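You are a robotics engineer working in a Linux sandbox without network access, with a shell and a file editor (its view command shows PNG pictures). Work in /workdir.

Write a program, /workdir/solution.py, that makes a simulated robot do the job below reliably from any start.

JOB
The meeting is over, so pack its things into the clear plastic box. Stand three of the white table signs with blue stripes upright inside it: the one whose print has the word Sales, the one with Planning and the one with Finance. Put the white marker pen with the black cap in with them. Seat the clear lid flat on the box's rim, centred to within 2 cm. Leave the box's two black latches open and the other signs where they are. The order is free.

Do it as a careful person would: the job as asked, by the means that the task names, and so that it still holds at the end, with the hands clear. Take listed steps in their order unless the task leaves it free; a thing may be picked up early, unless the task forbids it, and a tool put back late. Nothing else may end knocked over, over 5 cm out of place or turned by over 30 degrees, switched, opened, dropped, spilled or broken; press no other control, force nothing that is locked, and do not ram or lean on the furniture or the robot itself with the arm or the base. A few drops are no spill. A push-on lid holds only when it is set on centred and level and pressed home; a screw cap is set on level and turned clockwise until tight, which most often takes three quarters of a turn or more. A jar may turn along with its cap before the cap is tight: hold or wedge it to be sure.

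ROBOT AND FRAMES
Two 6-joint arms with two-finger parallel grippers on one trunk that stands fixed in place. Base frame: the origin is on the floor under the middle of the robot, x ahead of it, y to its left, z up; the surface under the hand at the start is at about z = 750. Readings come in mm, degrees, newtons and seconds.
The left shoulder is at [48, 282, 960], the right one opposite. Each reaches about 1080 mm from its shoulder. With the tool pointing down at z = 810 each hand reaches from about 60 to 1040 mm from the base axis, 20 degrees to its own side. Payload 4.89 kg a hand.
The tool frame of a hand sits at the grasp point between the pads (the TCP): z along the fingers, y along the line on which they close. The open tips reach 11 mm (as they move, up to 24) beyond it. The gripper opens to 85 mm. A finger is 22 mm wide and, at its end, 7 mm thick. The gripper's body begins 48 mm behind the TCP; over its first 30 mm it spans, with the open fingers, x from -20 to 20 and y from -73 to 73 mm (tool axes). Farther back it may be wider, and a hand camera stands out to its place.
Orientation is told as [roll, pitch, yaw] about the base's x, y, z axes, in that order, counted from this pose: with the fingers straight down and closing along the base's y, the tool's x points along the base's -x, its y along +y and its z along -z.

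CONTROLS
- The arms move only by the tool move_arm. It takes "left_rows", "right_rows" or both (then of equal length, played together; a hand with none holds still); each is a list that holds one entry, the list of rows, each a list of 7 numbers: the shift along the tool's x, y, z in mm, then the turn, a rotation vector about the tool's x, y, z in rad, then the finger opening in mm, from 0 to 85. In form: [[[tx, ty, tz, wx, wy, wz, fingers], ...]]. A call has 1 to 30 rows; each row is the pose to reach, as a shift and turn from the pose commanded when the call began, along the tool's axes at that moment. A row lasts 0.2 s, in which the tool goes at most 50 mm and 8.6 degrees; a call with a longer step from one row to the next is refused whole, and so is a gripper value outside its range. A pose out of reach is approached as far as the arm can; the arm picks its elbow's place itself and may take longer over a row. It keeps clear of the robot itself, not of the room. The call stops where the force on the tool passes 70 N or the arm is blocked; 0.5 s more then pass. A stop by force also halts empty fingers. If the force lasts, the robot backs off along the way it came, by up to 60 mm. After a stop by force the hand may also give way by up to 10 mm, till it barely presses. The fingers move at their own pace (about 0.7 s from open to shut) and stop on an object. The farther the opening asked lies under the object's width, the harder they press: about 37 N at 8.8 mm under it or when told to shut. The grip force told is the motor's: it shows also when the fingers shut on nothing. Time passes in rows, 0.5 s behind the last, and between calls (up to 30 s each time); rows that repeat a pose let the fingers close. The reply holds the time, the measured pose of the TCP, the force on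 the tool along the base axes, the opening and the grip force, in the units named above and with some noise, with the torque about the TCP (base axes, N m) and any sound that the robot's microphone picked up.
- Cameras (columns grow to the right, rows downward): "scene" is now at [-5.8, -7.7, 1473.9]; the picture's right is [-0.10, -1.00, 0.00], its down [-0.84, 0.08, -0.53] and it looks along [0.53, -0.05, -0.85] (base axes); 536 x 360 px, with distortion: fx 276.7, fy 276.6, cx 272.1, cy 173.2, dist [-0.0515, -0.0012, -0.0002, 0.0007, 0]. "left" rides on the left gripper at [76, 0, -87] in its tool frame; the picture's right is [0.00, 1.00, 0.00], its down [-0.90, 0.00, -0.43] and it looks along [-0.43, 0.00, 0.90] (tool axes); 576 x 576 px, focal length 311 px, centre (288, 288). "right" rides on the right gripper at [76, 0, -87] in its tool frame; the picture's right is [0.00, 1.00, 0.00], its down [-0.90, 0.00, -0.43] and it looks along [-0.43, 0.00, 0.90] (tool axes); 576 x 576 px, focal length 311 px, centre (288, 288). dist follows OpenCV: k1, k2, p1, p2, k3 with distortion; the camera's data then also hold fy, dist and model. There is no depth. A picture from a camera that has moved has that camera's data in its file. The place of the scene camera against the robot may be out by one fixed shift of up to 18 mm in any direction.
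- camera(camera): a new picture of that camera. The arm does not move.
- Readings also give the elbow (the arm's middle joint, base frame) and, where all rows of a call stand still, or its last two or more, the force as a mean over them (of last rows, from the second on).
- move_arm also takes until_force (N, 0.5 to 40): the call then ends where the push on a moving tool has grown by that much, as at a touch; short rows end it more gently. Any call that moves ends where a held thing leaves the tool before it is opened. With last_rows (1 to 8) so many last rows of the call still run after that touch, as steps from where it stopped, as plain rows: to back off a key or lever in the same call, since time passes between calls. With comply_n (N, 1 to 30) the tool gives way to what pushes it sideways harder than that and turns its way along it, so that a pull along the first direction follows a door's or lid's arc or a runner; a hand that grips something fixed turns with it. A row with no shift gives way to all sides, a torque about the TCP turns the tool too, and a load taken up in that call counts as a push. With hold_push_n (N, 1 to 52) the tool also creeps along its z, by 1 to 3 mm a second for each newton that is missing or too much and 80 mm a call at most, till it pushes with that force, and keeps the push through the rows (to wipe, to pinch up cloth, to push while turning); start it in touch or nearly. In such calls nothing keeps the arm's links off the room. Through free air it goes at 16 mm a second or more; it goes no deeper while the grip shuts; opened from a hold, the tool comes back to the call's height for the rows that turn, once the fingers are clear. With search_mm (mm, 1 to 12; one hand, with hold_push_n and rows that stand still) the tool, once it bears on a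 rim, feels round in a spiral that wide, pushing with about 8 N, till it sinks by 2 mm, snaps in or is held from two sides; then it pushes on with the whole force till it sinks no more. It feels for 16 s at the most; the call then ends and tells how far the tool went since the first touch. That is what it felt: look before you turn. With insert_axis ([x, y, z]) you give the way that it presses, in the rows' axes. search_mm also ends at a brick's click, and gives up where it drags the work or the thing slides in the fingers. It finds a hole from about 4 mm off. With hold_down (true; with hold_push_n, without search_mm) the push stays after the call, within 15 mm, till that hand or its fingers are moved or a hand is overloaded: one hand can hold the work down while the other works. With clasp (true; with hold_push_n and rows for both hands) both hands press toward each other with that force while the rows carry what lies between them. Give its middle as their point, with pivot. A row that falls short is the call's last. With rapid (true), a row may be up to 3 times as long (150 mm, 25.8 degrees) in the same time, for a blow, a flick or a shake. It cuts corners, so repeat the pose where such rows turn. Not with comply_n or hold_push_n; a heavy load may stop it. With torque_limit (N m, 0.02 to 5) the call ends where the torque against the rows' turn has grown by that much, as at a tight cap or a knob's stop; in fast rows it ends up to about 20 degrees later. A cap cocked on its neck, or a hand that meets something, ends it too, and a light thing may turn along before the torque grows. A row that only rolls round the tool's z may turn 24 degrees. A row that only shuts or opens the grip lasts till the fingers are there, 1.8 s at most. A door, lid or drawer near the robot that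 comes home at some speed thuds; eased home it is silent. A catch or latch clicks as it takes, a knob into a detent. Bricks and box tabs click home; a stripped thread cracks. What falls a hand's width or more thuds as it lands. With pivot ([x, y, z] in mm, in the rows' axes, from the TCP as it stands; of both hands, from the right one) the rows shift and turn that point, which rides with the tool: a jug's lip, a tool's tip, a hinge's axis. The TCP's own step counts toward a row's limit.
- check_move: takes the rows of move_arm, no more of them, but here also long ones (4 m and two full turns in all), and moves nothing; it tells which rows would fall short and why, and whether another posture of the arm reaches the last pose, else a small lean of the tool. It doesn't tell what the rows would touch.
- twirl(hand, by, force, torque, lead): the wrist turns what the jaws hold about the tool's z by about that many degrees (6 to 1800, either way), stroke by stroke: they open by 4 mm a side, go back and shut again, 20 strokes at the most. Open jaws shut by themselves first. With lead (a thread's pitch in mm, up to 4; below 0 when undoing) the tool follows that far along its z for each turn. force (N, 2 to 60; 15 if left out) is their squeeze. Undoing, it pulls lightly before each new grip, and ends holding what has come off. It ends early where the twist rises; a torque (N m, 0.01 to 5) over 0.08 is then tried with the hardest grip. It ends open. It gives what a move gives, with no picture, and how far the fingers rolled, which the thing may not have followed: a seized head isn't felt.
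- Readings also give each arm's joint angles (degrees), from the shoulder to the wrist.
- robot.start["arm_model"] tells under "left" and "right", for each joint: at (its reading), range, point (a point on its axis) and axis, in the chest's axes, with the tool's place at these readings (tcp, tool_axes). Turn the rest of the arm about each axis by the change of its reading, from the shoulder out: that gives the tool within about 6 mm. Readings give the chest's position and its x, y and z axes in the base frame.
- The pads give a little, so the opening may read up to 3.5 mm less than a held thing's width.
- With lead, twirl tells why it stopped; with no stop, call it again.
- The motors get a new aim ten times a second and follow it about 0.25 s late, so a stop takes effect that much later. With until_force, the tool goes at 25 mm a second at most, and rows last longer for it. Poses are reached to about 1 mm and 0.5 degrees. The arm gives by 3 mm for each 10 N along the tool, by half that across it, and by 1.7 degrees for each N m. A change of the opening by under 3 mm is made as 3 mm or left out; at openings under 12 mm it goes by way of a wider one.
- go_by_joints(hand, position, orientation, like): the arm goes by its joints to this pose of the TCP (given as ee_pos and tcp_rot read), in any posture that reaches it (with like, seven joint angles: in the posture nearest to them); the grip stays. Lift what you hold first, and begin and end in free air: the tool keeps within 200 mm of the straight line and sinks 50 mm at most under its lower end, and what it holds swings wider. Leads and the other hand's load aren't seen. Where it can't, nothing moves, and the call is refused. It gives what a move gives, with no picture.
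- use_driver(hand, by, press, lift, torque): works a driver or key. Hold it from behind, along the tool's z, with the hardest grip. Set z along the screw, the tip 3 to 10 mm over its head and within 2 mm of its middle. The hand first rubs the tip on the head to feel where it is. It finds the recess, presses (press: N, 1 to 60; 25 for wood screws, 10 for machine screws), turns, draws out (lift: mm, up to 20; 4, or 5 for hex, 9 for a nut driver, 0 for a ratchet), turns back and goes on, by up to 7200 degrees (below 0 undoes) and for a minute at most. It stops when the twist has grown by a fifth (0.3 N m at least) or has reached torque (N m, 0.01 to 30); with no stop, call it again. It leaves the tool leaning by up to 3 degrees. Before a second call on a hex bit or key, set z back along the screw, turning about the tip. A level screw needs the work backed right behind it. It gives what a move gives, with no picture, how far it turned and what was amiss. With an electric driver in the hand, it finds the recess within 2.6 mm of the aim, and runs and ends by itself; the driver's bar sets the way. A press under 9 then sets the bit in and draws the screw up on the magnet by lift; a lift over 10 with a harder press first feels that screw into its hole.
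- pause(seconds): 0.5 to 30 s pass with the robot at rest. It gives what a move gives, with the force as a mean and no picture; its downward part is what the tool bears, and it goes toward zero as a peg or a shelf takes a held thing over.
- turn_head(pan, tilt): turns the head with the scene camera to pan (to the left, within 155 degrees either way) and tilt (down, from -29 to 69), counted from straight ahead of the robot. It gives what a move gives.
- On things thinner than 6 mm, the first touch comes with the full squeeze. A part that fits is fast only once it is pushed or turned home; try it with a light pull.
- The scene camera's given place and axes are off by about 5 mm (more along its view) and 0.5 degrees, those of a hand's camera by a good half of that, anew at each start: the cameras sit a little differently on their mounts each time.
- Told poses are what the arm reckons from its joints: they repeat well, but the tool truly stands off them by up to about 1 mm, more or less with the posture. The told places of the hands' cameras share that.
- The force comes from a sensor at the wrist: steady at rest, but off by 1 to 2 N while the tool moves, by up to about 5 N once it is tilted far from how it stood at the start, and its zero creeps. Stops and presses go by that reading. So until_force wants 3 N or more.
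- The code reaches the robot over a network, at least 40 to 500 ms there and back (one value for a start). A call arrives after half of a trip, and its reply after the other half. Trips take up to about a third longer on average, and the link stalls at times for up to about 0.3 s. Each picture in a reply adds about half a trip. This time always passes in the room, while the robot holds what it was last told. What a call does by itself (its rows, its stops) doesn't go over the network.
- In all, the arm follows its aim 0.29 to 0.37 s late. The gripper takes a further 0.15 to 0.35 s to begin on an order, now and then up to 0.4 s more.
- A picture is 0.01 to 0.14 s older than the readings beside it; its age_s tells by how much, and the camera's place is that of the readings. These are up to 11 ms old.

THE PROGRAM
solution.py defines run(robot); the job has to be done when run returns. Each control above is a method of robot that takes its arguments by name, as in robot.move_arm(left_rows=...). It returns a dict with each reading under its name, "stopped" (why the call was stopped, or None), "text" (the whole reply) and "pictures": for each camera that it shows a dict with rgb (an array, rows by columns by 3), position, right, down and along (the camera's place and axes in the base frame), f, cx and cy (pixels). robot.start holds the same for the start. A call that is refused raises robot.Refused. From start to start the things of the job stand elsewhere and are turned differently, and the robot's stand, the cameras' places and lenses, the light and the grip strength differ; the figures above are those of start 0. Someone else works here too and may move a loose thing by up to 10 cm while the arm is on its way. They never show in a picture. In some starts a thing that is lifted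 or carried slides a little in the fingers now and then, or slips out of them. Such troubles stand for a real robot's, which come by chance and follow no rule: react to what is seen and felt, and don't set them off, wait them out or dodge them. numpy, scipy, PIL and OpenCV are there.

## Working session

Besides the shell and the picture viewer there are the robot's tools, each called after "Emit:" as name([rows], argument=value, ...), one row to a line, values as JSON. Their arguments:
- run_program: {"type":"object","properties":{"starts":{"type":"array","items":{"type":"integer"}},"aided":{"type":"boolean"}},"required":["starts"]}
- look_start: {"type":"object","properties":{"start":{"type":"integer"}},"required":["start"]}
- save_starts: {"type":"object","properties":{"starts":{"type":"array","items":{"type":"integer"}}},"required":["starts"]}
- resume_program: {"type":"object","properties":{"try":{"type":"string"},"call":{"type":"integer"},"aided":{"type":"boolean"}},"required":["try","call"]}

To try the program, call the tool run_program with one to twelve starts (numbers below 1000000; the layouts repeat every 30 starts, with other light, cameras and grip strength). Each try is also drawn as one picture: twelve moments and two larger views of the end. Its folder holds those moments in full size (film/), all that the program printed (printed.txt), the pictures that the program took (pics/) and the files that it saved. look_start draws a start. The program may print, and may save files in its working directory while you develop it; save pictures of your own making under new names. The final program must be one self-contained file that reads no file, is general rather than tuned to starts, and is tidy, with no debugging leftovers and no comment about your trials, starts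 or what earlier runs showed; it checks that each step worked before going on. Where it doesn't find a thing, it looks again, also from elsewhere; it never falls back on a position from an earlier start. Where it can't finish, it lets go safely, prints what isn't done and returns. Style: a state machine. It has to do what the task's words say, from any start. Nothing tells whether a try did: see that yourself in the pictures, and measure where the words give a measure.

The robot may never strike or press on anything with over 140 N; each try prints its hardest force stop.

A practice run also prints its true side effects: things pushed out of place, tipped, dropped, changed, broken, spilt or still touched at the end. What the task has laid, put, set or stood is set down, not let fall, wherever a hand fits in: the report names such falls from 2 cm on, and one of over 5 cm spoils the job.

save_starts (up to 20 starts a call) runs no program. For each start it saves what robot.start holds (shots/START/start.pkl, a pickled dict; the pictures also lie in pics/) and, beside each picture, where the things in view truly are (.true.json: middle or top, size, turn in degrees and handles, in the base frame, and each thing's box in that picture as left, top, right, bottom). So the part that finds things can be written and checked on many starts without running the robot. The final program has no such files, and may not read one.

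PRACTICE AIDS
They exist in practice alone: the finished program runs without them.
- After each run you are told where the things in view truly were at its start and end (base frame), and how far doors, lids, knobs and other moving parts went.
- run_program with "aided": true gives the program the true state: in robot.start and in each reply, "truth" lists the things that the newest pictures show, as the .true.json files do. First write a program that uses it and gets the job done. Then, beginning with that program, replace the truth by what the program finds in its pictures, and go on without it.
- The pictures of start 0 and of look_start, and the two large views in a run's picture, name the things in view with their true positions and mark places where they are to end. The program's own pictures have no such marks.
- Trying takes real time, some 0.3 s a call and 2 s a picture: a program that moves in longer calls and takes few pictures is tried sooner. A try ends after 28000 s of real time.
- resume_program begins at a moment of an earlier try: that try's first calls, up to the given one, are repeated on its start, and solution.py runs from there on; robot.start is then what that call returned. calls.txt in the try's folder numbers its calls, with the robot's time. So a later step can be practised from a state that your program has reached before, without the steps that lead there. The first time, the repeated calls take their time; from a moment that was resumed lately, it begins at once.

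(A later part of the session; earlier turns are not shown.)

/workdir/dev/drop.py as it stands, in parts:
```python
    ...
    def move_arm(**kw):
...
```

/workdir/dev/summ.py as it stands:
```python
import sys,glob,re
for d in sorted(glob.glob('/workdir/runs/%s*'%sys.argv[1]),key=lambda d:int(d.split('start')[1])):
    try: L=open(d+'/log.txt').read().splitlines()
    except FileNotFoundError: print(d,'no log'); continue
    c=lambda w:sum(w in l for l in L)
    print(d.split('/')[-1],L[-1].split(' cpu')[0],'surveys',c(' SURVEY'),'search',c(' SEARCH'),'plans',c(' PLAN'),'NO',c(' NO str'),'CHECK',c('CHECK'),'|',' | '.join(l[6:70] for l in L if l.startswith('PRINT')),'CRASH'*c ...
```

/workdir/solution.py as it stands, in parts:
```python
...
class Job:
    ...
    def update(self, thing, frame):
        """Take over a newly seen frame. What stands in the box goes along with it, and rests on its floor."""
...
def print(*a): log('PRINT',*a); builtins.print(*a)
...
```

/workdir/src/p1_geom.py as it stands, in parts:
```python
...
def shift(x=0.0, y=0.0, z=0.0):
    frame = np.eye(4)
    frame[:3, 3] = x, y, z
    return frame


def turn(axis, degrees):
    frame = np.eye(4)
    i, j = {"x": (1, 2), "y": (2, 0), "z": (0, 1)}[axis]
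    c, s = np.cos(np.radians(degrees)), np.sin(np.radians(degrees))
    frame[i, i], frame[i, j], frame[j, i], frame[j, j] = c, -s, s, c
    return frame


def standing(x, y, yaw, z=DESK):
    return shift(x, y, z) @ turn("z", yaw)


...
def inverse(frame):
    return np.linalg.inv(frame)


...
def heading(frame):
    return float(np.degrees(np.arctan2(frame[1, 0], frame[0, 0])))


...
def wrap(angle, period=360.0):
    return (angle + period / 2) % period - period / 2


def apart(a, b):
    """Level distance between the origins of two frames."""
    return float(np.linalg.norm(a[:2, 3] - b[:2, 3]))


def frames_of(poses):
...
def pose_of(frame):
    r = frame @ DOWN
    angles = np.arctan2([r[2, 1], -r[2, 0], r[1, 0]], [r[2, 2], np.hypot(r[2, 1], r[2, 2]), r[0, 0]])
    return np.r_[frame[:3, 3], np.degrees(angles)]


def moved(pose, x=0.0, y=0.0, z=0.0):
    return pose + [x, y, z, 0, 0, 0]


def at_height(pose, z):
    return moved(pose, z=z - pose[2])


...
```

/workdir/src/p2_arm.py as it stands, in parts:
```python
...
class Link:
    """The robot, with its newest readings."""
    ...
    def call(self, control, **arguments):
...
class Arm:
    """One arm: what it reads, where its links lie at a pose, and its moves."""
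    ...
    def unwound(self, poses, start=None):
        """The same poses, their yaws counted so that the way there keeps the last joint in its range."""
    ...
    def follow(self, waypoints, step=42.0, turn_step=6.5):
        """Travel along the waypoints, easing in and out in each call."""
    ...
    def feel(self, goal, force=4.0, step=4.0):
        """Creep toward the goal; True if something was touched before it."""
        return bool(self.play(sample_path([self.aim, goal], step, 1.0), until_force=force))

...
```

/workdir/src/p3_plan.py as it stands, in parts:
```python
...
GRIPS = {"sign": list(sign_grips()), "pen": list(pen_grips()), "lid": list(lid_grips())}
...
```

Emit:
run_program(starts=[21,18,16,24,25,26,27,28], aided=true)

```text
start 21: the program ran to its end; ended at 454 s after 233 calls; force stops 0; side effects: none; picture: runs/027_start21/film.png
truly, at the start (base frame, mm): table sign middle [806.0, -266.0, 804.0], turned 89.0 degrees; storage box top [549.0, 214.0, 754.0], turned -91.0 degrees; table sign middle [581.0, -584.0, 804.0], turned -124.0 degrees; table sign middle [334.0, 64.0, 804.0], turned 77.0 degrees; marker pen middle [508.0, 480.0, 759.0], turned -90.0 degrees; clear box lid middle [453.0, -279.0, 758.0], turned 8.0 degrees; rim of the clear storage box top [549.0, 214.0, 881.0], turned -91.0 degrees; clear storage box middle [549.0, 214.0, 822.0], turned -91.0 degrees; right latch of the clear box middle [545.0, 6.0, 860.0], turned to 158.0 degrees (shut 0.0, open 158.0); left latch of the clear box middle [553.0, 422.0, 860.0], turned to 158.0 degrees (shut 0.0, open 158.0)
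truly, at the end (base frame, mm): table sign middle [552.0, 255.0, 808.0], turned 88.0 degrees; storage box top [549.0, 216.0, 754.0], turned -92.0 degrees; table sign middle [486.0, 254.0, 808.0], turned -92.0 degrees; table sign middle [615.0, 248.0, 808.0], turned 88.0 degrees; marker pen middle [537.0, 125.0, 764.0], turned -91.0 degrees; clear box lid middle [551.0, 216.0, 889.0], turned 88.0 degrees; rim of the clear storage box top [549.0, 216.0, 881.0], turned -92.0 degrees; left latch of the clear box middle [555.0, 424.0, 860.0], turned to 158.0 degrees (shut 0.0, open 158.0)
truly, parts that move: right latch of the clear box turns from 0 (shut) to 158 (open) degrees: 158 at the start, 158 to 158 on the way, 158 at the end; left latch of the clear box turns from 0 (shut) to 158 (open) degrees: 158 at the start, 158 to 158 on the way, 158 at the end; earbud case lid turns from 0 (shut) to 100 (open) degrees: -0 at the start, -0 to -0 on the way, -0 at the end; canister flap turns from 0 (shut) to 130 (open) degrees: -0 at the start, -0 to -0 on the way, -0 at the end; right cable flap turns from 0 (shut) to 100 (open) degrees: -0 at the start, -0 to -0 on the way, -0 at the end; right pedestal top drawer slides from 0 (shut) to 360 (open) mm: 0 at the start, 0 to 0 on the way, 0 at the end
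All is packed and the lid is seated.

start 18: the program ran to its end; ended at 461 s after 235 calls; force stops 0; side effects: none; picture: runs/027_start18/film.png
truly, at the start (base frame, mm): table sign middle [833.0, -122.0, 804.0], turned 104.0 degrees; storage box top [619.0, 121.0, 754.0], turned -89.0 degrees; table sign middle [355.0, -654.0, 804.0], turned 88.0 degrees; table sign middle [364.0, 234.0, 804.0], turned 95.0 degrees; marker pen middle [558.0, 430.0, 759.0], turned -90.0 degrees; clear box lid middle [508.0, -287.0, 758.0], turned 8.0 degrees; rim of the clear storage box top [619.0, 121.0, 881.0], turned -89.0 degrees; right latch of the clear box middle [621.0, -87.0, 860.0], turned to 158.0 degrees (shut 0.0, open 158.0); earbud case lid middle [845.0, -562.0, 937.0], turned to -0.0 degrees (shut 0.0, open 100.0); clear storage box middle [619.0, 121.0, 822.0], turned -89.0 degrees; power bank middle [896.0, -491.0, 917.0], turned -133.0 degrees; earbud case middle [845.0, -562.0, 916.0], turned -70.0 degrees; left latch of the clear box middle [617.0, 329.0, 860.0], turned to 158.0 degrees (shut 0.0, open 158.0); canister flap middle [956.0, -541.0, 1032.0], turned to -0.0 degrees (shut 0.0, open 130.0); yellow canister lid middle [955.0, -542.0, 1020.0], turned -123.0 degrees
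truly, at the end (base frame, mm): table sign middle [620.0, 157.0, 808.0], turned 90.0 degrees; storage box top [618.0, 121.0, 754.0], turned -90.0 degrees; table sign middle [554.0, 156.0, 808.0], turned 90.0 degrees; table sign middle [684.0, 157.0, 808.0], turned 91.0 degrees; marker pen middle [609.0, 27.0, 764.0], turned -90.0 degrees; clear box lid middle [620.0, 121.0, 889.0], turned -90.0 degrees; rim of the clear storage box top [618.0, 121.0, 881.0], turned -90.0 degrees; left latch of the clear box middle [616.0, 329.0, 860.0], turned to 158.0 degrees (shut 0.0, open 158.0)
truly, parts that move: right latch of the clear box turns from 0 (shut) to 158 (open) degrees: 158 at the start, 158 to 158 on the way, 158 at the end; earbud case lid turns from 0 (shut) to 100 (open) degrees: -0 at the start, -0 to -0 on the way, -0 at the end; left latch of the clear box turns from 0 (shut) to 158 (open) degrees: 158 at the start, 158 to 158 on the way, 158 at the end; canister flap turns from 0 (shut) to 130 (open) degrees: -0 at the start, -0 to -0 on the way, -0 at the end; right cable flap turns from 0 (shut) to 100 (open) degrees: -0 at the start, -0 to -0 on the way, -0 at the end; drawer key turns from 0 (shut) to 90 (open) degrees: 90 at the start, 90 to 90 on the way, 90 at the end; right pedestal top drawer slides from 0 (shut) to 360 (open) mm: 0 at the start, 0 to 0 on the way, 0 at the end
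Setback: the Finance slipped out of the fingers
All is packed and the lid is seated.

start 16: the program ran to its end; ended at 444 s after 224 calls; force stops 0; side effects: none; picture: runs/027_start16/film.png
truly, at the start (base frame, mm): table sign middle [713.0, -364.0, 804.0], turned 86.0 degrees; storage box top [614.0, 192.0, 754.0], turned -96.0 degrees; table sign middle [429.0, -608.0, 804.0], turned 134.0 degrees; table sign middle [351.0, 100.0, 804.0], turned -94.0 degrees; marker pen middle [508.0, 480.0, 759.0], turned -90.0 degrees; clear box lid middle [410.0, -267.0, 758.0], turned 8.0 degrees; rim of the clear storage box top [614.0, 192.0, 881.0], turned -96.0 degrees; left latch of the clear box middle [637.0, 399.0, 860.0], turned to 158.0 degrees (shut 0.0, open 158.0); clear storage box middle [614.0, 192.0, 822.0], turned -96.0 degrees; right latch of the clear box middle [591.0, -15.0, 860.0], turned to 158.0 degrees (shut 0.0, open 158.0); black marker pen cap middle [561.0, 480.0, 760.0], turned -90.0 degrees; earbud case lid middle [796.0, -511.0, 937.0], turned to -0.0 degrees (shut 0.0, open 100.0)
truly, at the end (base frame, mm): table sign middle [617.0, 215.0, 808.0], turned 84.0 degrees; storage box top [612.0, 192.0, 754.0], turned -96.0 degrees; table sign middle [678.0, 219.0, 808.0], turned -97.0 degrees; table sign middle [552.0, 235.0, 808.0], turned -96.0 degrees; marker pen middle [590.0, 87.0, 764.0], turned -96.0 degrees; clear box lid middle [613.0, 194.0, 889.0], turned 83.0 degrees; rim of the clear storage box top [612.0, 192.0, 881.0], turned -96.0 degrees; left latch of the clear box middle [636.0, 399.0, 860.0], turned to 158.0 degrees (shut 0.0, open 158.0); table sign middle [650.0, 650.0, 804.0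], turned -76.0 degrees
truly, parts that move: left latch of the clear box turns from 0 (shut) to 158 (open) degrees: 158 at the start, 158 to 158 on the way, 158 at the end; right latch of the clear box turns from 0 (shut) to 158 (open) degrees: 158 at the start, 158 to 158 on the way, 158 at the end; earbud case lid turns from 0 (shut) to 100 (open) degrees: -0 at the start, -0 to -0 on the way, -0 at the end; canister flap turns from 0 (shut) to 130 (open) degrees: -0 at the start, -0 to -0 on the way, -0 at the end; drawer key turns from 0 (shut) to 90 (open) degrees: 90 at the start, 90 to 90 on the way, 90 at the end; right cable flap turns from 0 (shut) to 100 (open) degrees: -0 at the start, -0 to -0 on the way, -0 at the end; right pedestal top drawer slides from 0 (shut) to 360 (open) mm: 0 at the start, 0 to 0 on the way, 0 at the end
Setback: the Planning slipped out of the fingers
All is packed and the lid is seated.

start 24: the program ran to its end; ended at 546 s after 230 calls; force stops 0; side effects: none; picture: runs/027_start24/film.png
truly, at the start (base frame, mm): table sign middle [831.0, -166.0, 804.0], turned 91.0 degrees; storage box top [619.0, 221.0, 754.0], turned -89.0 degrees; table sign middle [386.0, -506.0, 804.0], turned 144.0 degrees; table sign middle [366.0, 103.0, 804.0], turned -126.0 degrees; marker pen middle [558.0, 530.0, 759.0], turned -90.0 degrees; clear box lid middle [535.0, -192.0, 758.0], turned 8.0 degrees; rim of the clear storage box top [619.0, 221.0, 881.0], turned -89.0 degrees; right latch of the clear box middle [621.0, 13.0, 860.0], turned to 158.0 degrees (shut 0.0, open 158.0); left latch of the clear box middle [617.0, 429.0, 860.0], turned to 158.0 degrees (shut 0.0, open 158.0); clear storage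 box middle [619.0, 221.0, 822.0], turned -89.0 degrees
truly, at the end (base frame, mm): table sign middle [682.0, 256.0, 808.0], turned 90.0 degrees; table sign middle [554.0, 256.0, 808.0], turned 90.0 degrees; table sign middle [616.0, 257.0, 808.0], turned -90.0 degrees; marker pen middle [609.0, 112.0, 764.0], turned -90.0 degrees; clear box lid middle [621.0, 220.0, 889.0], turned -90.0 degrees; rim of the clear storage box top [619.0, 221.0, 881.0], turned -90.0 degrees; left latch of the clear box middle [618.0, 429.0, 860.0], turned to 158.0 degrees (shut 0.0, open 158.0)
truly, parts that move: right latch of the clear box turns from 0 (shut) to 158 (open) degrees: 158 at the start, 158 to 158 on the way, 158 at the end; left latch of the clear box turns from 0 (shut) to 158 (open) degrees: 158 at the start, 158 to 158 on the way, 158 at the end; earbud case lid turns from 0 (shut) to 100 (open) degrees: -0 at the start, -0 to -0 on the way, -0 at the end; canister flap turns from 0 (shut) to 130 (open) degrees: -0 at the start, -0 to -0 on the way, -0 at the end; right cable flap turns from 0 (shut) to 100 (open) degrees: -0 at the start, -0 to -0 on the way, -0 at the end; drawer key turns from 0 (shut) to 90 (open) degrees: 90 at the start, 90 to 90 on the way, 90 at the end; right pedestal top drawer slides from 0 (shut) to 360 (open) mm: 0 at the start, 0 to 0 on the way, 0 at the end
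Setback: the Sales slipped out of the fingers
All is packed and the lid is seated.

start 25: the program ran to its end; ended at 1056 s after 452 calls; force stops 0; side effects: none; picture: runs/027_start25/film.png
truly, at the start (base frame, mm): table sign middle [783.0, -327.0, 804.0], turned 115.0 degrees; storage box top [569.0, 121.0, 754.0], turned -89.0 degrees; table sign middle [432.0, -697.0, 804.0], turned 38.0 degrees; table sign middle [316.0, 254.0, 804.0], turned 43.0 degrees; marker pen middle [508.0, 430.0, 759.0], turned -90.0 degrees; clear box lid middle [430.0, -412.0, 758.0], turned 8.0 degrees; rim of the clear storage box top [569.0, 121.0, 881.0], turned -89.0 degrees; left latch of the clear box middle [567.0, 329.0, 860.0], turned to 158.0 degrees (shut 0.0, open 158.0); clear storage box middle [569.0, 121.0, 822.0], turned -89.0 degrees; earbud case lid middle [795.0, -562.0, 937.0], turned to -0.0 degrees (shut 0.0, open 100.0); earbud case middle [795.0, -562.0, 916.0], turned -70.0 degrees; power bank middle [846.0, -491.0, 917.0], turned -133.0 degrees; canister flap middle [906.0, -541.0, 1032.0], turned to -0.0 degrees (shut 0.0, open 130.0); yellow canister lid middle [905.0, -542.0, 1020.0], turned -123.0 degrees; right latch of the clear box middle [571.0, -87.0, 860.0], turned to 158.0 degrees (shut 0.0, open 158.0); wipes canister middle [905.0, -542.0, 963.0], turned -123.0 degrees
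truly, at the end (base frame, mm): table sign middle [582.0, 156.0, 808.0], turned 91.0 degrees; table sign middle [647.0, 156.0, 808.0], turned 90.0 degrees; table sign middle [518.0, 156.0, 808.0], turned 90.0 degrees; marker pen middle [571.0, 13.0, 764.0], turned -90.0 degrees; clear box lid middle [583.0, 122.0, 889.0], turned 91.0 degrees; rim of the clear storage box top [585.0, 122.0, 881.0], turned -89.0 degrees; left latch of the clear box middle [583.0, 330.0, 860.0], turned to 158.0 degrees (shut 0.0, open 158.0); table sign middle [650.0, 600.0, 804.0], turned -76.0 degrees; earbud case lid middle [795.0, -562.0, 937.0], turned to -0.0 degrees (shut 0.0, open 100.0)
truly, parts that move: left latch of the clear box turns from 0 (shut) to 158 (open) degrees: 158 at the start, 158 to 158 on the way, 158 at the end; earbud case lid turns from 0 (shut) to 100 (open) degrees: -0 at the start, -0 to -0 on the way, -0 at the end; canister flap turns from 0 (shut) to 130 (open) degrees: -0 at the start, -0 to -0 on the way, -0 at the end; right latch of the clear box turns from 0 (shut) to 158 (open) degrees: 158 at the start, 158 to 158 on the way, 158 at the end; right cable flap turns from 0 (shut) to 100 (open) degrees: -0 at the start, -0 to -0 on the way, -0 at the end; right pedestal top drawer slides from 0 (shut) to 360 (open) mm: 0 at the start, 0 to 0 on the way, 0 at the end; drawer key turns from 0 (shut) to 90 (open) degrees: 90 at the start, 90 to 90 on the way, 90 at the end
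Setback: the Planning slipped out of the fingers
Setback: the lid slipped out of the fingers
Setback: the lid slipped out of the fingers
All is packed and the lid is seated.

start 26: the program ran to its end; ended at 505 s after 249 calls; force stops 0; side effects: none; picture: runs/027_start26/film.png
truly, at the start (base frame, mm): table sign middle [717.0, -138.0, 804.0], turned 99.0 degrees; storage box top [533.0, 225.0, 754.0], turned -102.0 degrees; table sign middle [427.0, -573.0, 804.0], turned 157.0 degrees; table sign middle [262.0, 272.0, 804.0], turned -115.0 degrees; marker pen middle [458.0, 530.0, 759.0], turned -90.0 degrees; clear box lid middle [436.0, -294.0, 758.0], turned 8.0 degrees; rim of the clear storage box top [533.0, 225.0, 881.0], turned -102.0 degrees; clear storage box middle [533.0, 225.0, 822.0], turned -102.0 degrees; left latch of the clear box middle [576.0, 429.0, 860.0], turned to 158.0 degrees (shut 0.0, open 158.0); right latch of the clear box middle [490.0, 21.0, 860.0], turned to 158.0 degrees (shut 0.0, open 158.0); power bank middle [796.0, -391.0, 917.0], turned -133.0 degrees; earbud case lid middle [746.0, -461.0, 937.0], turned to -0.0 degrees (shut 0.0, open 100.0); earbud case middle [746.0, -461.0, 916.0], turned -70.0 degrees; canister flap middle [856.0, -441.0, 1032.0], turned to -0.0 degrees (shut 0.0, open 130.0); yellow canister lid middle [855.0, -442.0, 1020.0], turned -123.0 degrees; bead charm middle [793.0, -459.0, 913.0], turned -98.0 degrees
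truly, at the end (base frame, mm): table sign middle [541.0, 258.0, 808.0], turned 78.0 degrees; storage box top [532.0, 222.0, 754.0], turned -102.0 degrees; table sign middle [478.0, 268.0, 808.0], turned -102.0 degrees; table sign middle [603.0, 242.0, 808.0], turned -102.0 degrees; marker pen middle [500.0, 122.0, 764.0], turned -102.0 degrees; clear box lid middle [534.0, 222.0, 889.0], turned 78.0 degrees; rim of the clear storage box top [532.0, 222.0, 881.0], turned -102.0 degrees; left latch of the clear box middle [574.0, 426.0, 860.0], turned to 158.0 degrees (shut 0.0, open 158.0); earbud case lid middle [746.0, -461.0, 937.0], turned to -0.0 degrees (shut 0.0, open 100.0); earbud case middle [746.0, -461.0, 916.0], turned -70.0 degrees; table sign middle [600.0, 700.0, 804.0], turned -76.0 degrees
truly, parts that move: left latch of the clear box turns from 0 (shut) to 158 (open) degrees: 158 at the start, 158 to 158 on the way, 158 at the end; right latch of the clear box turns from 0 (shut) to 158 (open) degrees: 158 at the start, 158 to 158 on the way, 158 at the end; earbud case lid turns from 0 (shut) to 100 (open) degrees: -0 at the start, -0 to -0 on the way, -0 at the end; canister flap turns from 0 (shut) to 130 (open) degrees: -0 at the start, -0 to -0 on the way, -0 at the end; right cable flap turns from 0 (shut) to 100 (open) degrees: -0 at the start, -0 to -0 on the way, -0 at the end; right pedestal top drawer slides from 0 (shut) to 360 (open) mm: 0 at the start, 0 to 0 on the way, 0 at the end
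Setback: the Planning slipped out of the fingers
All is packed and the lid is seated.

start 27: the program ran to its end; ended at 483 s after 201 calls; force stops 0; side effects: none; picture: runs/027_start27/film.png
truly, at the start (base frame, mm): table sign middle [724.0, -183.0, 804.0], turned 92.0 degrees; storage box top [648.0, 250.0, 754.0], turned 78.0 degrees; table sign middle [288.0, -524.0, 804.0], turned -98.0 degrees; table sign middle [324.0, 290.0, 804.0], turned 72.0 degrees; marker pen middle [508.0, 530.0, 759.0], turned -90.0 degrees; clear box lid middle [457.0, -225.0, 758.0], turned 8.0 degrees; rim of the clear storage box top [648.0, 250.0, 881.0], turned 78.0 degrees; left latch of the clear box middle [603.0, 47.0, 860.0], turned to 158.0 degrees (shut 0.0, open 158.0); clear storage box middle [648.0, 250.0, 822.0], turned 78.0 degrees; right latch of the clear box middle [693.0, 453.0, 860.0], turned to 158.0 degrees (shut 0.0, open 158.0)
truly, at the end (base frame, mm): table sign middle [654.0, 269.0, 808.0], turned 77.0 degrees; storage box top [649.0, 250.0, 754.0], turned 77.0 degrees; table sign middle [716.0, 246.0, 808.0], turned -103.0 degrees; table sign middle [596.0, 298.0, 808.0], turned 77.0 degrees; marker pen middle [614.0, 144.0, 764.0], turned -103.0 degrees; clear box lid middle [651.0, 250.0, 890.0], turned 77.0 degrees; rim of the clear storage box top [649.0, 250.0, 881.0], turned 77.0 degrees; right latch of the clear box middle [694.0, 452.0, 860.0], turned to 158.0 degrees (shut 0.0, open 158.0)
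truly, parts that move: left latch of the clear box turns from 0 (shut) to 158 (open) degrees: 158 at the start, 158 to 158 on the way, 158 at the end; right latch of the clear box turns from 0 (shut) to 158 (open) degrees: 158 at the start, 158 to 158 on the way, 158 at the end; earbud case lid turns from 0 (shut) to 100 (open) degrees: -0 at the start, -0 to -0 on the way, -0 at the end; canister flap turns from 0 (shut) to 130 (open) degrees: -0 at the start, -0 to -0 on the way, -0 at the end; right cable flap turns from 0 (shut) to 100 (open) degrees: -0 at the start, -0 to -0 on the way, -0 at the end; drawer key turns from 0 (shut) to 90 (open) degrees: 90 at the start, 90 to 90 on the way, 90 at the end; right pedestal top drawer slides from 0 (shut) to 360 (open) mm: 0 at the start, 0 to 0 on the way, 0 at the end
All is packed and the lid is seated.

start 28: the program ran to its end; ended at 566 s after 287 calls; force stops 0; side effects: none; picture: runs/027_start28/film.png
truly, at the start (base frame, mm): table sign middle [761.0, -330.0, 804.0], turned -67.0 degrees; storage box top [561.0, 164.0, 754.0], turned -91.0 degrees; table sign middle [501.0, -680.0, 804.0], turned 149.0 degrees; table sign middle [306.0, 223.0, 804.0], turned 92.0 degrees; marker pen middle [508.0, 430.0, 759.0], turned -90.0 degrees; clear box lid middle [462.0, -322.0, 758.0], turned 8.0 degrees; rim of the clear storage box top [561.0, 164.0, 881.0], turned -91.0 degrees; right latch of the clear box middle [559.0, -44.0, 860.0], turned to 158.0 degrees (shut 0.0, open 158.0); left latch of the clear box middle [563.0, 372.0, 860.0], turned to 158.0 degrees (shut 0.0, open 158.0); clear storage box middle [561.0, 164.0, 822.0], turned -91.0 degrees
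truly, at the end (base frame, mm): table sign middle [561.0, 131.0, 808.0], turned -91.0 degrees; storage box top [559.0, 165.0, 754.0], turned -91.0 degrees; table sign middle [625.0, 129.0, 808.0], turned -91.0 degrees; table sign middle [493.0, 131.0, 808.0], turned 89.0 degrees; marker pen middle [570.0, 276.0, 764.0], turned 89.0 degrees; clear box lid middle [561.0, 166.0, 889.0], turned 89.0 degrees; rim of the clear storage box top [559.0, 165.0, 881.0], turned -91.0 degrees; left latch of the clear box middle [562.0, 373.0, 860.0], turned to 158.0 degrees (shut 0.0, open 158.0); table sign middle [650.0, 600.0, 804.0], turned -76.0 degrees; earbud case lid middle [795.0, -562.0, 937.0], turned to -0.0 degrees (shut 0.0, open 100.0)
truly, parts that move: right latch of the clear box turns from 0 (shut) to 158 (open) degrees: 158 at the start, 158 to 158 on the way, 158 at the end; left latch of the clear box turns from 0 (shut) to 158 (open) degrees: 158 at the start, 158 to 158 on the way, 158 at the end; earbud case lid turns from 0 (shut) to 100 (open) degrees: -0 at the start, -0 to -0 on the way, -0 at the end; canister flap turns from 0 (shut) to 130 (open) degrees: -0 at the start, -0 to -0 on the way, -0 at the end; right cable flap turns from 0 (shut) to 100 (open) degrees: -0 at the start, -0 to -0 on the way, -0 at the end; drawer key turns from 0 (shut) to 90 (open) degrees: 90 at the start, 90 to 90 on the way, 90 at the end; right pedestal top drawer slides from 0 (shut) to 360 (open) mm: 0 at the start, 0 to 0 on the way, 0 at the end
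Setback: the lid slipped out of the fingers
Setback: the lid slipped out of the fingers
All is packed and the lid is seated.
```

```bash
cd /workdir && python dev/summ.py 027 | cut -c1-90; python dev/odd.py '027_start*'; grep -h hooked runs/027*/log.txt
```

```text
027_start16 #222-224 t444 surveys 1 search 1 plans 6 NO 2 CHECK 0 | Setback: the Planning 
027_start18 #233-235 t461 surveys 1 search 1 plans 6 NO 0 CHECK 0 | Setback: the Finance s
027_start21 #231-233 t454 surveys 1 search 0 plans 6 NO 1 CHECK 0 | All is packed and the 
027_start24 #228-230 t546 surveys 1 search 1 plans 6 NO 1 CHECK 0 | Setback: the Sales sli
027_start25 #450-452 t1055 surveys 4 search 5 plans 8 NO 10 CHECK 0 | Setback: the Plannin
027_start26 #247-249 t505 surveys 1 search 1 plans 7 NO 0 CHECK 0 | Setback: the Planning 
027_start27 #199-201 t483 surveys 1 search 0 plans 5 NO 1 CHECK 0 | All is packed and the 
027_start28 #285-287 t566 surveys 1 search 2 plans 7 NO 1 CHECK 0 | Setback: the lid slipp
== 027_start16
sight #68 box NO str 0.42 share 0.41 moved 0.0
#141 move_arm [427.2, -606.7, 945.7] w 0.0 F [-0.1, -0.2, -0.6] stopped in row 7 (right hand): the held thing left the tool; the comma
PRINT Setback: the Planning slipped out of the fingers
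#143-152 t303 SEARCH Planning (429 -610 750 h134 l0.0) sure=0 lost=0 done=0 err [0.3, -1.0, -0.5] yaw+0.1 truetilt 0
sight #203 box NO str 0.26 share 0.66 moved 0.0
== 027_start18
#2-34 t48 SURVEY box(618 122 91 ) lid(508 -288 8 ) pen(567 429 -2 ) screen(888 -29 90 ) ?(833 -123 104 ) ?(363 234 95 ) ?(699 600 104 ) ?(355 -655 88 ) ?(699 848 111 )
sight #39  ok str 0.70 share 1.00 moved 78.9 leg 0.66 [0.58 0.58 0.61] (670 920 750 h114 l0.0)
sight #81 pen ok str 0.79 share 1.00 moved 15.7  (620 27 754 h1 l0.0)
#118 move_arm [362.6, 233.0, 977.1] w 0.0 F [-0.5, 0.4, 0.7] stopped in row 9 (left hand): the held thing left the tool; the comman
PRINT Setback: the Finance slipped out of the fingers
#120-129 t253 SEARCH Finance (383 238 750 h97 l0.0) sure=0 lost=0 done=0 err [-0.5, 0.3, -0.5] yaw+0.7 truetilt 0
== 027_start21
hooked at [-1.4, -0.6, 10.5, 2.2, 0.6, 0.1]
sight #204 lid ok str 0.63 share 1.00 moved 14.2  (551 215 887 h89 l2.5)
#201-204 t405 INSPECT lid (551 215 887 h89 l2.5) sure=1 lost=0 done=0 err [1.4, -0.5, -0.9] yaw-0.5 truetilt 2
sight #215 box NO str 0.35 share 0.66 moved 0.0
== 027_start24
#90 move_arm [794.3, -165.6, 1035.7] w 0.0 F [0.4, 0.0, -0.1] stopped in row 17 (right hand): the held thing left the tool; the comm {'heard': 'thud'}
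PRINT Setback: the Sales slipped out of the fingers
#92-103 t234 SEARCH Sales (792 -166 750 h91 l0.0) sure=0 lost=0 done=0 err [-1.3, -0.3, -0.5] yaw-0.2 truetilt 0
sight #209 box NO str 0.35 share 0.66 moved 0.0
== 027_start25
#113 move_arm [433.7, -698.1, 946.2] w 0.0 F [0.3, -1.2, 0.3] stopped in row 8 (right hand): the held thing left the tool; the comma
PRINT Setback: the Planning slipped out of the fingers
#115-124 t269 SEARCH Planning (433 -699 750 h38 l0.0) sure=0 lost=0 done=0 err [-0.2, -0.6, -0.5] yaw-0.2 truetilt 0
sight #201 box NO str 0.40 share 0.64 moved 0.0
#203 move_arm [432.9, 119.3, 935.7] w 0.0 F [0.1, -0.3, 0.6] stopped in row 9 (right hand): the held thing left the tool; the comma
PRINT Setback: the lid slipped out of the fingers
#205-216 t478 SEARCH lid (586 122 889 h91 l2.9) sure=0 lost=0 done=0 err [-0.8, -0.8, 0.4] yaw-0.3 truetilt 3
sight #219 box ok str 0.68 share 0.97 moved 12.8  (581 121 750 h91 l0.0)
#219-222 t488 INSPECT lid (586 122 889 h91 l2.9) sure=1 lost=0 done=0 err [-1.1, -1.1, 0.4] yaw-0.2 truetilt 3
#234-237 t512 INSPECT lid (586 122 889 h91 l2.9) sure=1 lost=0 done=0 err [-1.0, -1.3, 0.4] yaw-0.2 truetilt 3
#246 move_arm [445.1, 119.5, 977.4] w 0.0 F [-0.1, 0.2, -0.4] stopped in row 6 (left hand): the held thing left the tool; the comman
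PRINT Setback: the lid slipped out of the fingers
#248-257 t558 SEARCH lid (546 110 750 h91 l0.0) sure=0 lost=0 done=0 err [-38.5, -12.1, -131.0] yaw-0.4 truetilt 0
sight #263 lid NO str 0.08 share 0.95 moved 0.0
sight #266 lid NO str 0.09 share 1.00 moved 0.0
#260-266 t584 INSPECT lid (546 110 750 h91 l0.0) sure=0 lost=1 done=0 err [-38.5, -12.1, -131.0] yaw-0.4 truetilt 0
#266-275 t599 SEARCH lid (313 138 861 h91 l11.2) sure=0 lost=0 done=0 err [-272.4, 16.4, -20.3] yaw-0.3 truetilt 0
sight #278 lid NO str 0.03 share 0.96 moved 0.0
sight #281 lid NO str 0.03 share 0.96 moved 0.0
#275-281 t629 INSPECT lid (313 138 861 h91 l11.2) sure=0 lost=1 done=0 err [-272.4, 16.4, -20.3] yaw-0.3 truetilt 0
#281-290 t647 SEARCH lid (313 138 861 h91 l11.2) sure=0 lost=1 done=0 err [-272.4, 16.4, -20.3] yaw-0.3 truetilt 0
#290-320 t728 SURVEY box(583 121 91 ) lid(592 122 884 h91 l10.8) pen(577 10 754 h1 ) screen(839 -26 90 ) Sales(580 154 754 h91 ) Planning(645 156 754 h91 ) Finance(515 155 754 h90 ) other si
sight #323 lid NO str -0.09 share 0.98 moved 0.0
sight #326 lid NO str 0.23 share 0.99 moved 0.0
#320-326 t768 INSPECT lid (592 122 884 h91 l10.8) sure=0 lost=1 done=0 err [9.3, 0.3, 3.1] yaw-0.4 truetilt 0
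#326-361 t828 SURVEY box(583 121 91 ) lid(913 -249 902 h75 l17.5) pen(577 10 754 h1 ) screen(839 -26 90 ) Sales(580 154 754 h91 ) Planning(645 156 754 h91 ) Finance(515 155 754 h90 ) other s
sight #364 lid NO str 0.01 share 0.98 moved 0.0
sight #367 lid NO str -0.00 share 0.98 moved 0.0
#361-367 t868 INSPECT lid (913 -249 902 h75 l17.5) sure=0 lost=1 done=0 err [328.5, -369.0, 20.3] yaw-16.0 truetilt 0
#367-402 t932 SURVEY box(583 121 91 ) lid(583 101 884 h-86 l7.5) pen(577 10 754 h1 ) screen(839 -26 90 ) Sales(580 154 754 h91 ) Planning(645 156 754 h91 ) Finance(515 155 754 h90 ) other si
sight #405 lid ok str 0.69 share 0.91 moved 33.4  (583 122 881 h-89 l0.2)
#402-405 t966 INSPECT lid (583 122 881 h-89 l0.2) sure=1 lost=0 done=0 err [-0.5, -0.4, -0.0] yaw-0.1 truetilt 0
#417-420 t990 INSPECT lid (584 121 881 h-89 l0.2) sure=1 lost=0 done=0 err [-0.1, -0.9, -0.0] yaw-0.0 truetilt 0
sight #433 box NO str 0.38 share 0.66 moved 0.0
== 027_start26
#118 move_arm [429.8, -573.2, 958.2] w 0.0 F [0.4, 0.4, -0.2] stopped in row 8 (right hand): the held thing left the tool; the comma
PRINT Setback: the Planning slipped out of the fingers
#120-129 t251 SEARCH Planning (440 -542 770 h156 l90.6) sure=0 lost=0 done=0 err [1.6, 0.6, -2.6] yaw-0.1 truetilt 94
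#129-132 t257 INSPECT Planning (439 -543 770 h156 l90.6) sure=1 lost=0 done=0 err [0.8, -0.0, -2.6] yaw+0.1 truetilt 94
#157-162 t321 INSPECT Planning (440 -543 770 h156 l90.6) sure=1 lost=0 done=0 err [1.7, 0.5, -2.6] yaw+0.3 truetilt 94
#162-162 t321 PLAN Planning ('right', [441.0, -540.0, 805.0, 1.0, -0.0, -204.0], 'foot', 'DESK', '(444 -592 750 h-180 l0.0)', 2) ->APPROACH
sight #181 Planning ok str 0.71 share 1.00 moved 12.0 leg 0.68 [0.74 0.96 0.64] (444 -601 750 h179 l0.0)
== 027_start27
sight #165 Planning ok str 0.62 share 1.00 moved 8.2 leg 0.57 [0.7  0.96 0.69] (716 246 754 h77 l0.0)
sight #181 box NO str 0.37 share 0.64 moved 0.0
== 027_start28
#181 move_arm [440.0, -180.5, 853.8] w 0.0 F [0.2, -0.3, 0.6] stopped in row 6 (right hand): the held thing left the tool; the comma
PRINT Setback: the lid slipped out of the fingers
#183-192 t405 SEARCH lid (461 -325 750 h8 l0.0) sure=0 lost=0 done=0 err [-0.8, 0.3, 0.0] yaw+0.2 truetilt 0
#223 move_arm [440.7, -182.9, 908.7] w 0.0 F [-0.2, -0.3, 0.8] stopped in row 9 (right hand): the held thing left the tool; the comma
PRINT Setback: the lid slipped out of the fingers
#225-234 t474 SEARCH lid (461 -321 750 h8 l0.0) sure=0 lost=0 done=0 err [-0.7, 0.6, 0.0] yaw+0.0 truetilt 0
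sight #268 box NO str 0.39 share 0.65 moved 0.0
    hooked at [-2.0, 1.7, 2.7, 0.6, -0.3, -0.1]
    hooked at [0.3, -0.6, 1.7, -0.5, 0.1, -0.1]
    hooked at [-1.4, -0.6, 10.5, 2.2, 0.6, 0.1]
    hooked at [-0.6, -1.1, 7.4, 1.5, 0.0, 0.2]
    hooked at [0.9, -0.4, 2.5, -0.5, 0.0, -0.1]
    hooked at [0.7, -0.1, -2.7, 0.5, -0.1, -0.0]
    hooked at [-2.7, 0.4, 5.5, 0.7, -0.2, 0.4]
    hooked at [-0.8, 1.1, 6.1, 2.0, 0.1, -0.2]
    hooked at [-1.1, 0.9, 2.5, 0.4, 0.1, -0.1]
```

```bash
cd /workdir && grep -A12 'PLAN lid' runs/027_start21/log.txt | cut -c1-160 | head -13; cat > /tmp/exp.py <<'EOF'

def run(robot):
    last=dict(robot.start); st=dict(g=0.)
    def pose(): return np.r_[last['right_ee_pos'],last['right_tcp_rot']]
    def truth():
        r=robot.camera(camera='right'); last.update(r)
        l=[t for t in r['truth'] if t['name']=='clear box lid'][0]; b=[t for t in r['truth'] if t['name'] in('clear storage box','rim of the clear storage box')][0]
        return l,b
    def go(poses,**kw):
        steps=inverse(frames_of(pose()))@frames_of(np.array(poses))
        rows=np.c_[steps[:,:3,3],Rotation.from_matrix(steps[:,:3,:3]).as_rotvec(),np.full(len(poses),st['g'])]
        r=robot.move_arm(right_rows=[rows.tolist()],**kw); last.update(r)
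        return r['stopped']
    def line(b,n,ease=1,**kw):
        a=pose(); b=np.array(b,float); b[5]=a[5]+wrap(b[5]-a[5])
        s=np.arange(1,n+1)/n
        if ease: s=s*s*(3-2*s)
        return go([a+(b-a)*k for k in s],**kw)
    l,b=truth(); print(l,b)
    top=pose()
    for dx,dy in [(0,0),(2,0),(4,0),(6,0),(-2,0),(-4,0),(-6,0),(0,2),(0,4),(0,6),(0,-2),(0,-4),(0,-6)]:
        l,b=truth(); p=pose()
        off=np.array(b['centre'][:2])+[dx,dy]-l['centre'][:2]
        tgt=moved(p,*off,889+20-l['centre'][2]); line(tgt,8)
        l0,b0=truth()
        s=line(moved(tgt,z=-26),18,0,until_force=4)
        l,b=truth(); 
        print(dx,dy,'before',np.round(np.array(l0['centre'])-b0['centre'],1)[:2],l0['tilt'],'yaw',round(wrap(l0['yaw']-b0['yaw'],180),1),'after',np.round(np.array(l['centre'])-b['centre'],1)[:2],'z',l['centre'][2],'tilt',l['tilt'],'tool dz',round(pose()[2]-tgt[2]+20,1),'box',b['centre'][:2],last['right_ft_force'],last['right_gripper_width'])
        if last['right_gripper_width']<10: break
        line(moved(pose(),z=25),5)
EOF
cat src/p1_geom.py /tmp/exp.py > solution.py
```

```text
#175-175 t354 cpu0.1 PLAN lid ('right', [433.0, -138.0, 777.0, -16.0, -0.0, 8.0], '', 'box', '(550 214 881 h89 l0.0)', 2) ->APPROACH
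    sight #178 lid ok str 0.57 share 0.60 moved 0.7  
      #181 move_arm [429.6, -138.6, 778.7] w 42.5 F [1.5, -0.2, 1.4] stopped in row 12 (right hand): the force on the tool changed by as mu 
#175-181 t367 cpu0.5 APPROACH  ->TAKE
#181-183 t372 cpu0.0 TAKE  ->CARRY
    sight #186 box ok str 0.42 share 0.67 moved 1.9  
#183-186 t377 cpu0.4 CARRY  ->SET_DOWN
      #194 move_arm [406.0, 216.3, 918.8] w 28.8 F [0.7, 0.0, 2.8] stopped in row 8 (right hand): the force on the tool changed by as muc 
    hooked at [-1.4, -0.6, 10.5, 2.2, 0.6, 0.1]
#186-196 t394 cpu0.0 SET_DOWN  
    sight #201 box ok str 0.58 share 1.00 moved 5.7  (548 216 750 h88 l0.0)
#196-201 t403 cpu0.8 INSPECT box (548 216 750 h88 l0.0) sure=1 lost=0 done=0 err [0.3, -0.2, -2.0] yaw-1.0 truetilt 0 
    sight #204 lid ok str 0.63 share 1.00 moved 14.2  (551 215 887 h89 l2.5)
```

Emit:
resume_program(try="027_start21", call=186, aided=true)

```text
start 21: the program crashed; ended at 377 s after 2 calls; force stops 0; side effects: storage box lid is still touched; picture: runs/028_start21/film.png
truly, at the start (base frame, mm): table sign middle [806.0, -266.0, 804.0], turned 89.0 degrees; storage box top [549.0, 214.0, 754.0], turned -91.0 degrees; table sign middle [581.0, -584.0, 804.0], turned -124.0 degrees; table sign middle [334.0, 64.0, 804.0], turned 77.0 degrees; marker pen middle [508.0, 480.0, 759.0], turned -90.0 degrees; clear box lid middle [453.0, -279.0, 758.0], turned 8.0 degrees; rim of the clear storage box top [549.0, 214.0, 881.0], turned -91.0 degrees; clear storage box middle [549.0, 214.0, 822.0], turned -91.0 degrees; right latch of the clear box middle [545.0, 6.0, 860.0], turned to 158.0 degrees (shut 0.0, open 158.0); left latch of the clear box middle [553.0, 422.0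, 860.0], turned to 158.0 degrees (shut 0.0, open 158.0)
truly, at the end (base frame, mm): table sign middle [552.0, 253.0, 808.0], turned 89.0 degrees; storage box top [549.0, 214.0, 754.0], turned -91.0 degrees; table sign middle [487.0, 251.0, 808.0], turned -91.0 degrees; table sign middle [615.0, 247.0, 808.0], turned 89.0 degrees; marker pen middle [539.0, 107.0, 764.0], turned -90.0 degrees; clear box lid middle [552.0, 216.0, 940.0], turned 88.0 degrees; rim of the clear storage box top [549.0, 214.0, 881.0], turned -91.0 degrees; clear storage box middle [549.0, 214.0, 822.0], turned -91.0 degrees; black marker pen cap middle [485.0, 108.0, 764.0], turned -90.0 degrees; left latch of the clear box middle [553.0, 422.0, 860.0], turned to 158.0 degrees (shut 0.0, open 158.0); right latch of the clear box middle [545.0, 6.0, 860.0], turned to 158.0 degrees (shut 0.0, open 158.0); table sign middle [650.0, 650.0, 804.0], turned -76.0 degrees
truly, parts that move: right latch of the clear box turns from 0 (shut) to 158 (open) degrees: 158 at the start, 158 to 158 on the way, 158 at the end; left latch of the clear box turns from 0 (shut) to 158 (open) degrees: 158 at the start, 158 to 158 on the way, 158 at the end; earbud case lid turns from 0 (shut) to 100 (open) degrees: -0 at the start, -0 to -0 on the way, -0 at the end; canister flap turns from 0 (shut) to 130 (open) degrees: -0 at the start, -0 to -0 on the way, -0 at the end; right cable flap turns from 0 (shut) to 100 (open) degrees: -0 at the start, -0 to -0 on the way, -0 at the end; right pedestal top drawer slides from 0 (shut) to 360 (open) mm: 0 at the start, 0 to 0 on the way, 0 at the end; drawer key turns from 0 (shut) to 90 (open) degrees: 90 at the start, 90 to 90 on the way, 90 at the end
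{'name': 'clear box lid', 'centre': [552.0, 216.0, 940.0], 'size': [395.0, 305.0, 16.0], 'yaw': 88.0, 'tilt': 0, 'foot_top_z': [931.0, 950.0]} {'name': 'rim of the clear storage box', 'top': [549.0, 214.0, 881.0], 'size': [401.0, 311.0], 'yaw': -91.0}
Traceback (most recent call last):
  File "solution.py", line 308, in run
    off=np.array(b['centre'][:2])+[dx,dy]-l['centre'][:2]
                 ~^^^^^^^^^^
KeyError: 'centre'
```

```bash
cd /workdir && sed -i "s/        return l,b/        b.setdefault('centre',b.get('top')); return l,b/; s/; print(l,b)//" /tmp/exp.py && cat src/p1_geom.py /tmp/exp.py > solution.py
```

```text
(no output)
```

Emit:
resume_program(try="027_start21", call=186, aided=true)

```text
start 21: the program ran to its end; ended at 469 s after 79 calls; force stops 0; side effects: storage box lid is still touched; picture: runs/029_start21/film.png
truly, at the start (base frame, mm): table sign middle [806.0, -266.0, 804.0], turned 89.0 degrees; storage box top [549.0, 214.0, 754.0], turned -91.0 degrees; table sign middle [581.0, -584.0, 804.0], turned -124.0 degrees; table sign middle [334.0, 64.0, 804.0], turned 77.0 degrees; marker pen middle [508.0, 480.0, 759.0], turned -90.0 degrees; clear box lid middle [453.0, -279.0, 758.0], turned 8.0 degrees; rim of the clear storage box top [549.0, 214.0, 881.0], turned -91.0 degrees; clear storage box middle [549.0, 214.0, 822.0], turned -91.0 degrees; right latch of the clear box middle [545.0, 6.0, 860.0], turned to 158.0 degrees (shut 0.0, open 158.0); left latch of the clear box middle [553.0, 422.0, 860.0], turned to 158.0 degrees (shut 0.0, open 158.0)
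truly, at the end (base frame, mm): table sign middle [552.0, 253.0, 808.0], turned 89.0 degrees; storage box top [548.0, 213.0, 754.0], turned -91.0 degrees; table sign middle [486.0, 250.0, 808.0], turned -91.0 degrees; table sign middle [614.0, 246.0, 808.0], turned 89.0 degrees; marker pen middle [538.0, 108.0, 764.0], turned -90.0 degrees; clear box lid middle [548.0, 208.0, 924.0], turned 89.0 degrees; rim of the clear storage box top [548.0, 213.0, 881.0], turned -91.0 degrees; clear storage box middle [548.0, 213.0, 822.0], turned -91.0 degrees; black marker pen cap middle [485.0, 109.0, 764.0], turned -90.0 degrees; right latch of the clear box middle [544.0, 5.0, 860.0], turned to 158.0 degrees (shut 0.0, open 158.0); left latch of the clear box middle [552.0, 421.0, 860.0], turned to 158.0 degrees (shut 0.0, open 158.0); table sign middle [650.0, 650.0, 804.0], turned -76.0 degrees
truly, parts that move: right latch of the clear box turns from 0 (shut) to 158 (open) degrees: 158 at the start, 158 to 158 on the way, 158 at the end; left latch of the clear box turns from 0 (shut) to 158 (open) degrees: 158 at the start, 158 to 158 on the way, 158 at the end
0 0 before [0. 1.] 0 yaw -1.0 after [0. 0.] z 889.0 tilt 0 tool dz -1.3 box [549.0, 214.0] [1.2, 0.2, 1.7] 29.3
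2 0 before [2. 0.] 0 yaw -1.0 after [2. 1.] z 901.0 tilt 0 tool dz 12.4 box [549.0, 214.0] [0.2, -0.5, -0.3] 29.3
4 0 before [4. 0.] 0 yaw 0.0 after [4. 0.] z 902.0 tilt 0 tool dz 13.2 box [549.0, 214.0] [0.4, 0.1, 1.7] 29.3
6 0 before [6. 0.] 0 yaw 0.0 after [6. 0.] z 902.0 tilt 0 tool dz 13.7 box [549.0, 214.0] [0.7, 0.5, 2.1] 29.3
-2 0 before [-2.  0.] 0 yaw 0.0 after [-2.  1.] z 890.0 tilt 0 tool dz 0.2 box [549.0, 214.0] [1.3, 0.4, 1.4] 28.8
-4 0 before [-4.  0.] 1 yaw 0.0 after [-4. -1.] z 896.0 tilt 3 tool dz 3.0 box [549.0, 214.0] [0.2, 0.1, 2.4] 28.8
-6 0 before [-5.  0.] 2 yaw 0.0 after [-4.  0.] z 898.0 tilt 3 tool dz 8.5 box [548.0, 214.0] [3.5, 0.8, 0.0] 28.8
0 2 before [0. 3.] 2 yaw 0.0 after [0. 2.] z 894.0 tilt 2 tool dz 5.7 box [548.0, 214.0] [0.4, 0.7, 1.5] 28.8
0 4 before [1. 4.] 2 yaw 0.0 after [0. 4.] z 901.0 tilt 3 tool dz 12.1 box [548.0, 214.0] [1.6, 0.7, 2.1] 28.8
0 6 before [0. 7.] 2 yaw 0.0 after [0. 7.] z 905.0 tilt 2 tool dz 15.7 box [548.0, 214.0] [1.2, 0.2, 2.4] 28.8
0 -2 before [ 0. -1.] 2 yaw 0.0 after [ 0. -1.] z 893.0 tilt 1 tool dz 4.7 box [548.0, 214.0] [0.7, -0.2, 2.4] 28.8
0 -4 before [ 1. -4.] 1 yaw 0.0 after [ 0. -3.] z 898.0 tilt 2 tool dz 10.5 box [548.0, 214.0] [0.8, 0.3, 3.6] 28.8
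0 -6 before [ 0. -6.] 2 yaw 0.0 after [-1. -4.] z 899.0 tilt 2 tool dz 10.7 box [548.0, 214.0] [0.3, 3.2, 0.9] 28.8
```

```bash
cd /workdir && cat > /tmp/exp.py <<'EOF'

class FakeLink(Link): pass
def hookA(arm,pose):
    arm.follow([pose(5, 0, 55, 5)], 10, 2)
    arm.feel(pose(5, 0, 18, 5), 6)
    for ahead, aside in ((5, 5), (5, -5), (5, 0), (-4, 0), (-1, 0)):
        arm.feel(pose(ahead, aside, 18, 5), 8, 3)
    if not arm.feel(pose(0, 0, 2, 0.5), 6, 2):
        arm.feel(pose(0, 0, -6, 0), 5, 1.5)
def hookB(arm,pose):
    arm.follow([pose(5, 0, 55, 5)], 10, 2)
    arm.feel(pose(5, 0, 20, 5), 6)
    for ahead, aside, tilt in ((5, 5, 5.3), (4, -5, 5.6), (3, 3, 6), (0, 1, 6), (-10, 1, 6), (-8, 1, 5.5)):
        arm.feel(pose(ahead, aside, 20, tilt), 12, 3)
    if not arm.feel(pose(-8, 1, 2, 1), 6, 2):
        arm.feel(pose(-8, 1, -6, 0), 5, 1.5)
VARIANTS=[hookA,hookB]
ERRS=[(2,2,1.0),(-2,-2,1.0),(3,-3,-1.2),(-3,3,-1.2),(0,4,0),(3,0,1.5)]
def run(robot):
    link=Link(robot); arm=Arm.__new__(Arm); arm.link=link; arm.name='right'; arm.side=-1; arm.base=np.array([60,-420,960.]); arm.opening=0; arm.load=None
    arm.aim=np.zeros(6); arm.aim=arm.pose
    def truth():
        r=link.call('camera',camera='right')
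        l=[t for t in r['truth'] if t['name']=='clear box lid'][0]; b=[t for t in r['truth'] if t['name'] in('clear storage box','rim of the clear storage box')][0]
        b.setdefault('centre',b.get('top')); return l,b
    grip=[g for g in GRIPS['lid'] if g.cost==0]
    def frame(t,z): return standing(*t['centre'][:2],t['yaw'],z)
    def nearest(F): return min((F@g.hold for g in grip),key=lambda T:np.abs(T-arm.frame)[:3,:3].sum()*100+apart(T,arm.frame))
    for err in ERRS:
      for hook in VARIANTS:
        l,b=truth()
        goal=shift(err[0],err[1])@frame(b,881)@turn('z',err[2]); tool=nearest(goal)
        far = goal[:3, 3] - tool[:3, 3]
        axes = goal @ turn("z", 90 * round((np.degrees(np.arctan2(far[1], far[0])) - heading(goal)) / 90))
        axes[:3, 3] = tool[:3, 3]
        def pose(ahead, aside, up, tilt):
            return arm.unwound(pose_of(axes @ shift(ahead, aside, up) @ turn("y", tilt) @ inverse(axes) @ tool))
        hook(arm,pose); d=(arm.pose-pose(0,0,0,0)).round(1)
        l1,b1=truth(); arm.grip(38); arm.follow([moved(arm.aim,z=30)],10); l2,b2=truth()
        print(hook.__name__,err,'dz',d[2],'held',l1['centre'][2],l1['tilt'],'free',l2['centre'][2],l2['tilt'],'box moved',(np.array(b2['centre'])-b['centre'])[:2],b2['yaw']-b['yaw'])
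        g=arm.unwound(pose_of(nearest(frame(l2,l2['centre'][2]-8+(l2['centre'][2]-889)))))
        arm.opening=42; arm.follow([moved(g,z=22)],10); arm.feel(moved(g,z=-25),3,1.5); arm.grip(0)
        arm.follow([at_height(arm.aim,965)],10)
        if arm.width<20: print('lost'); return
EOF
cat src/p1_geom.py src/p2_arm.py src/p4_view.py src/p3_plan.py /tmp/exp.py > solution.py
```

```text
(no output)
```

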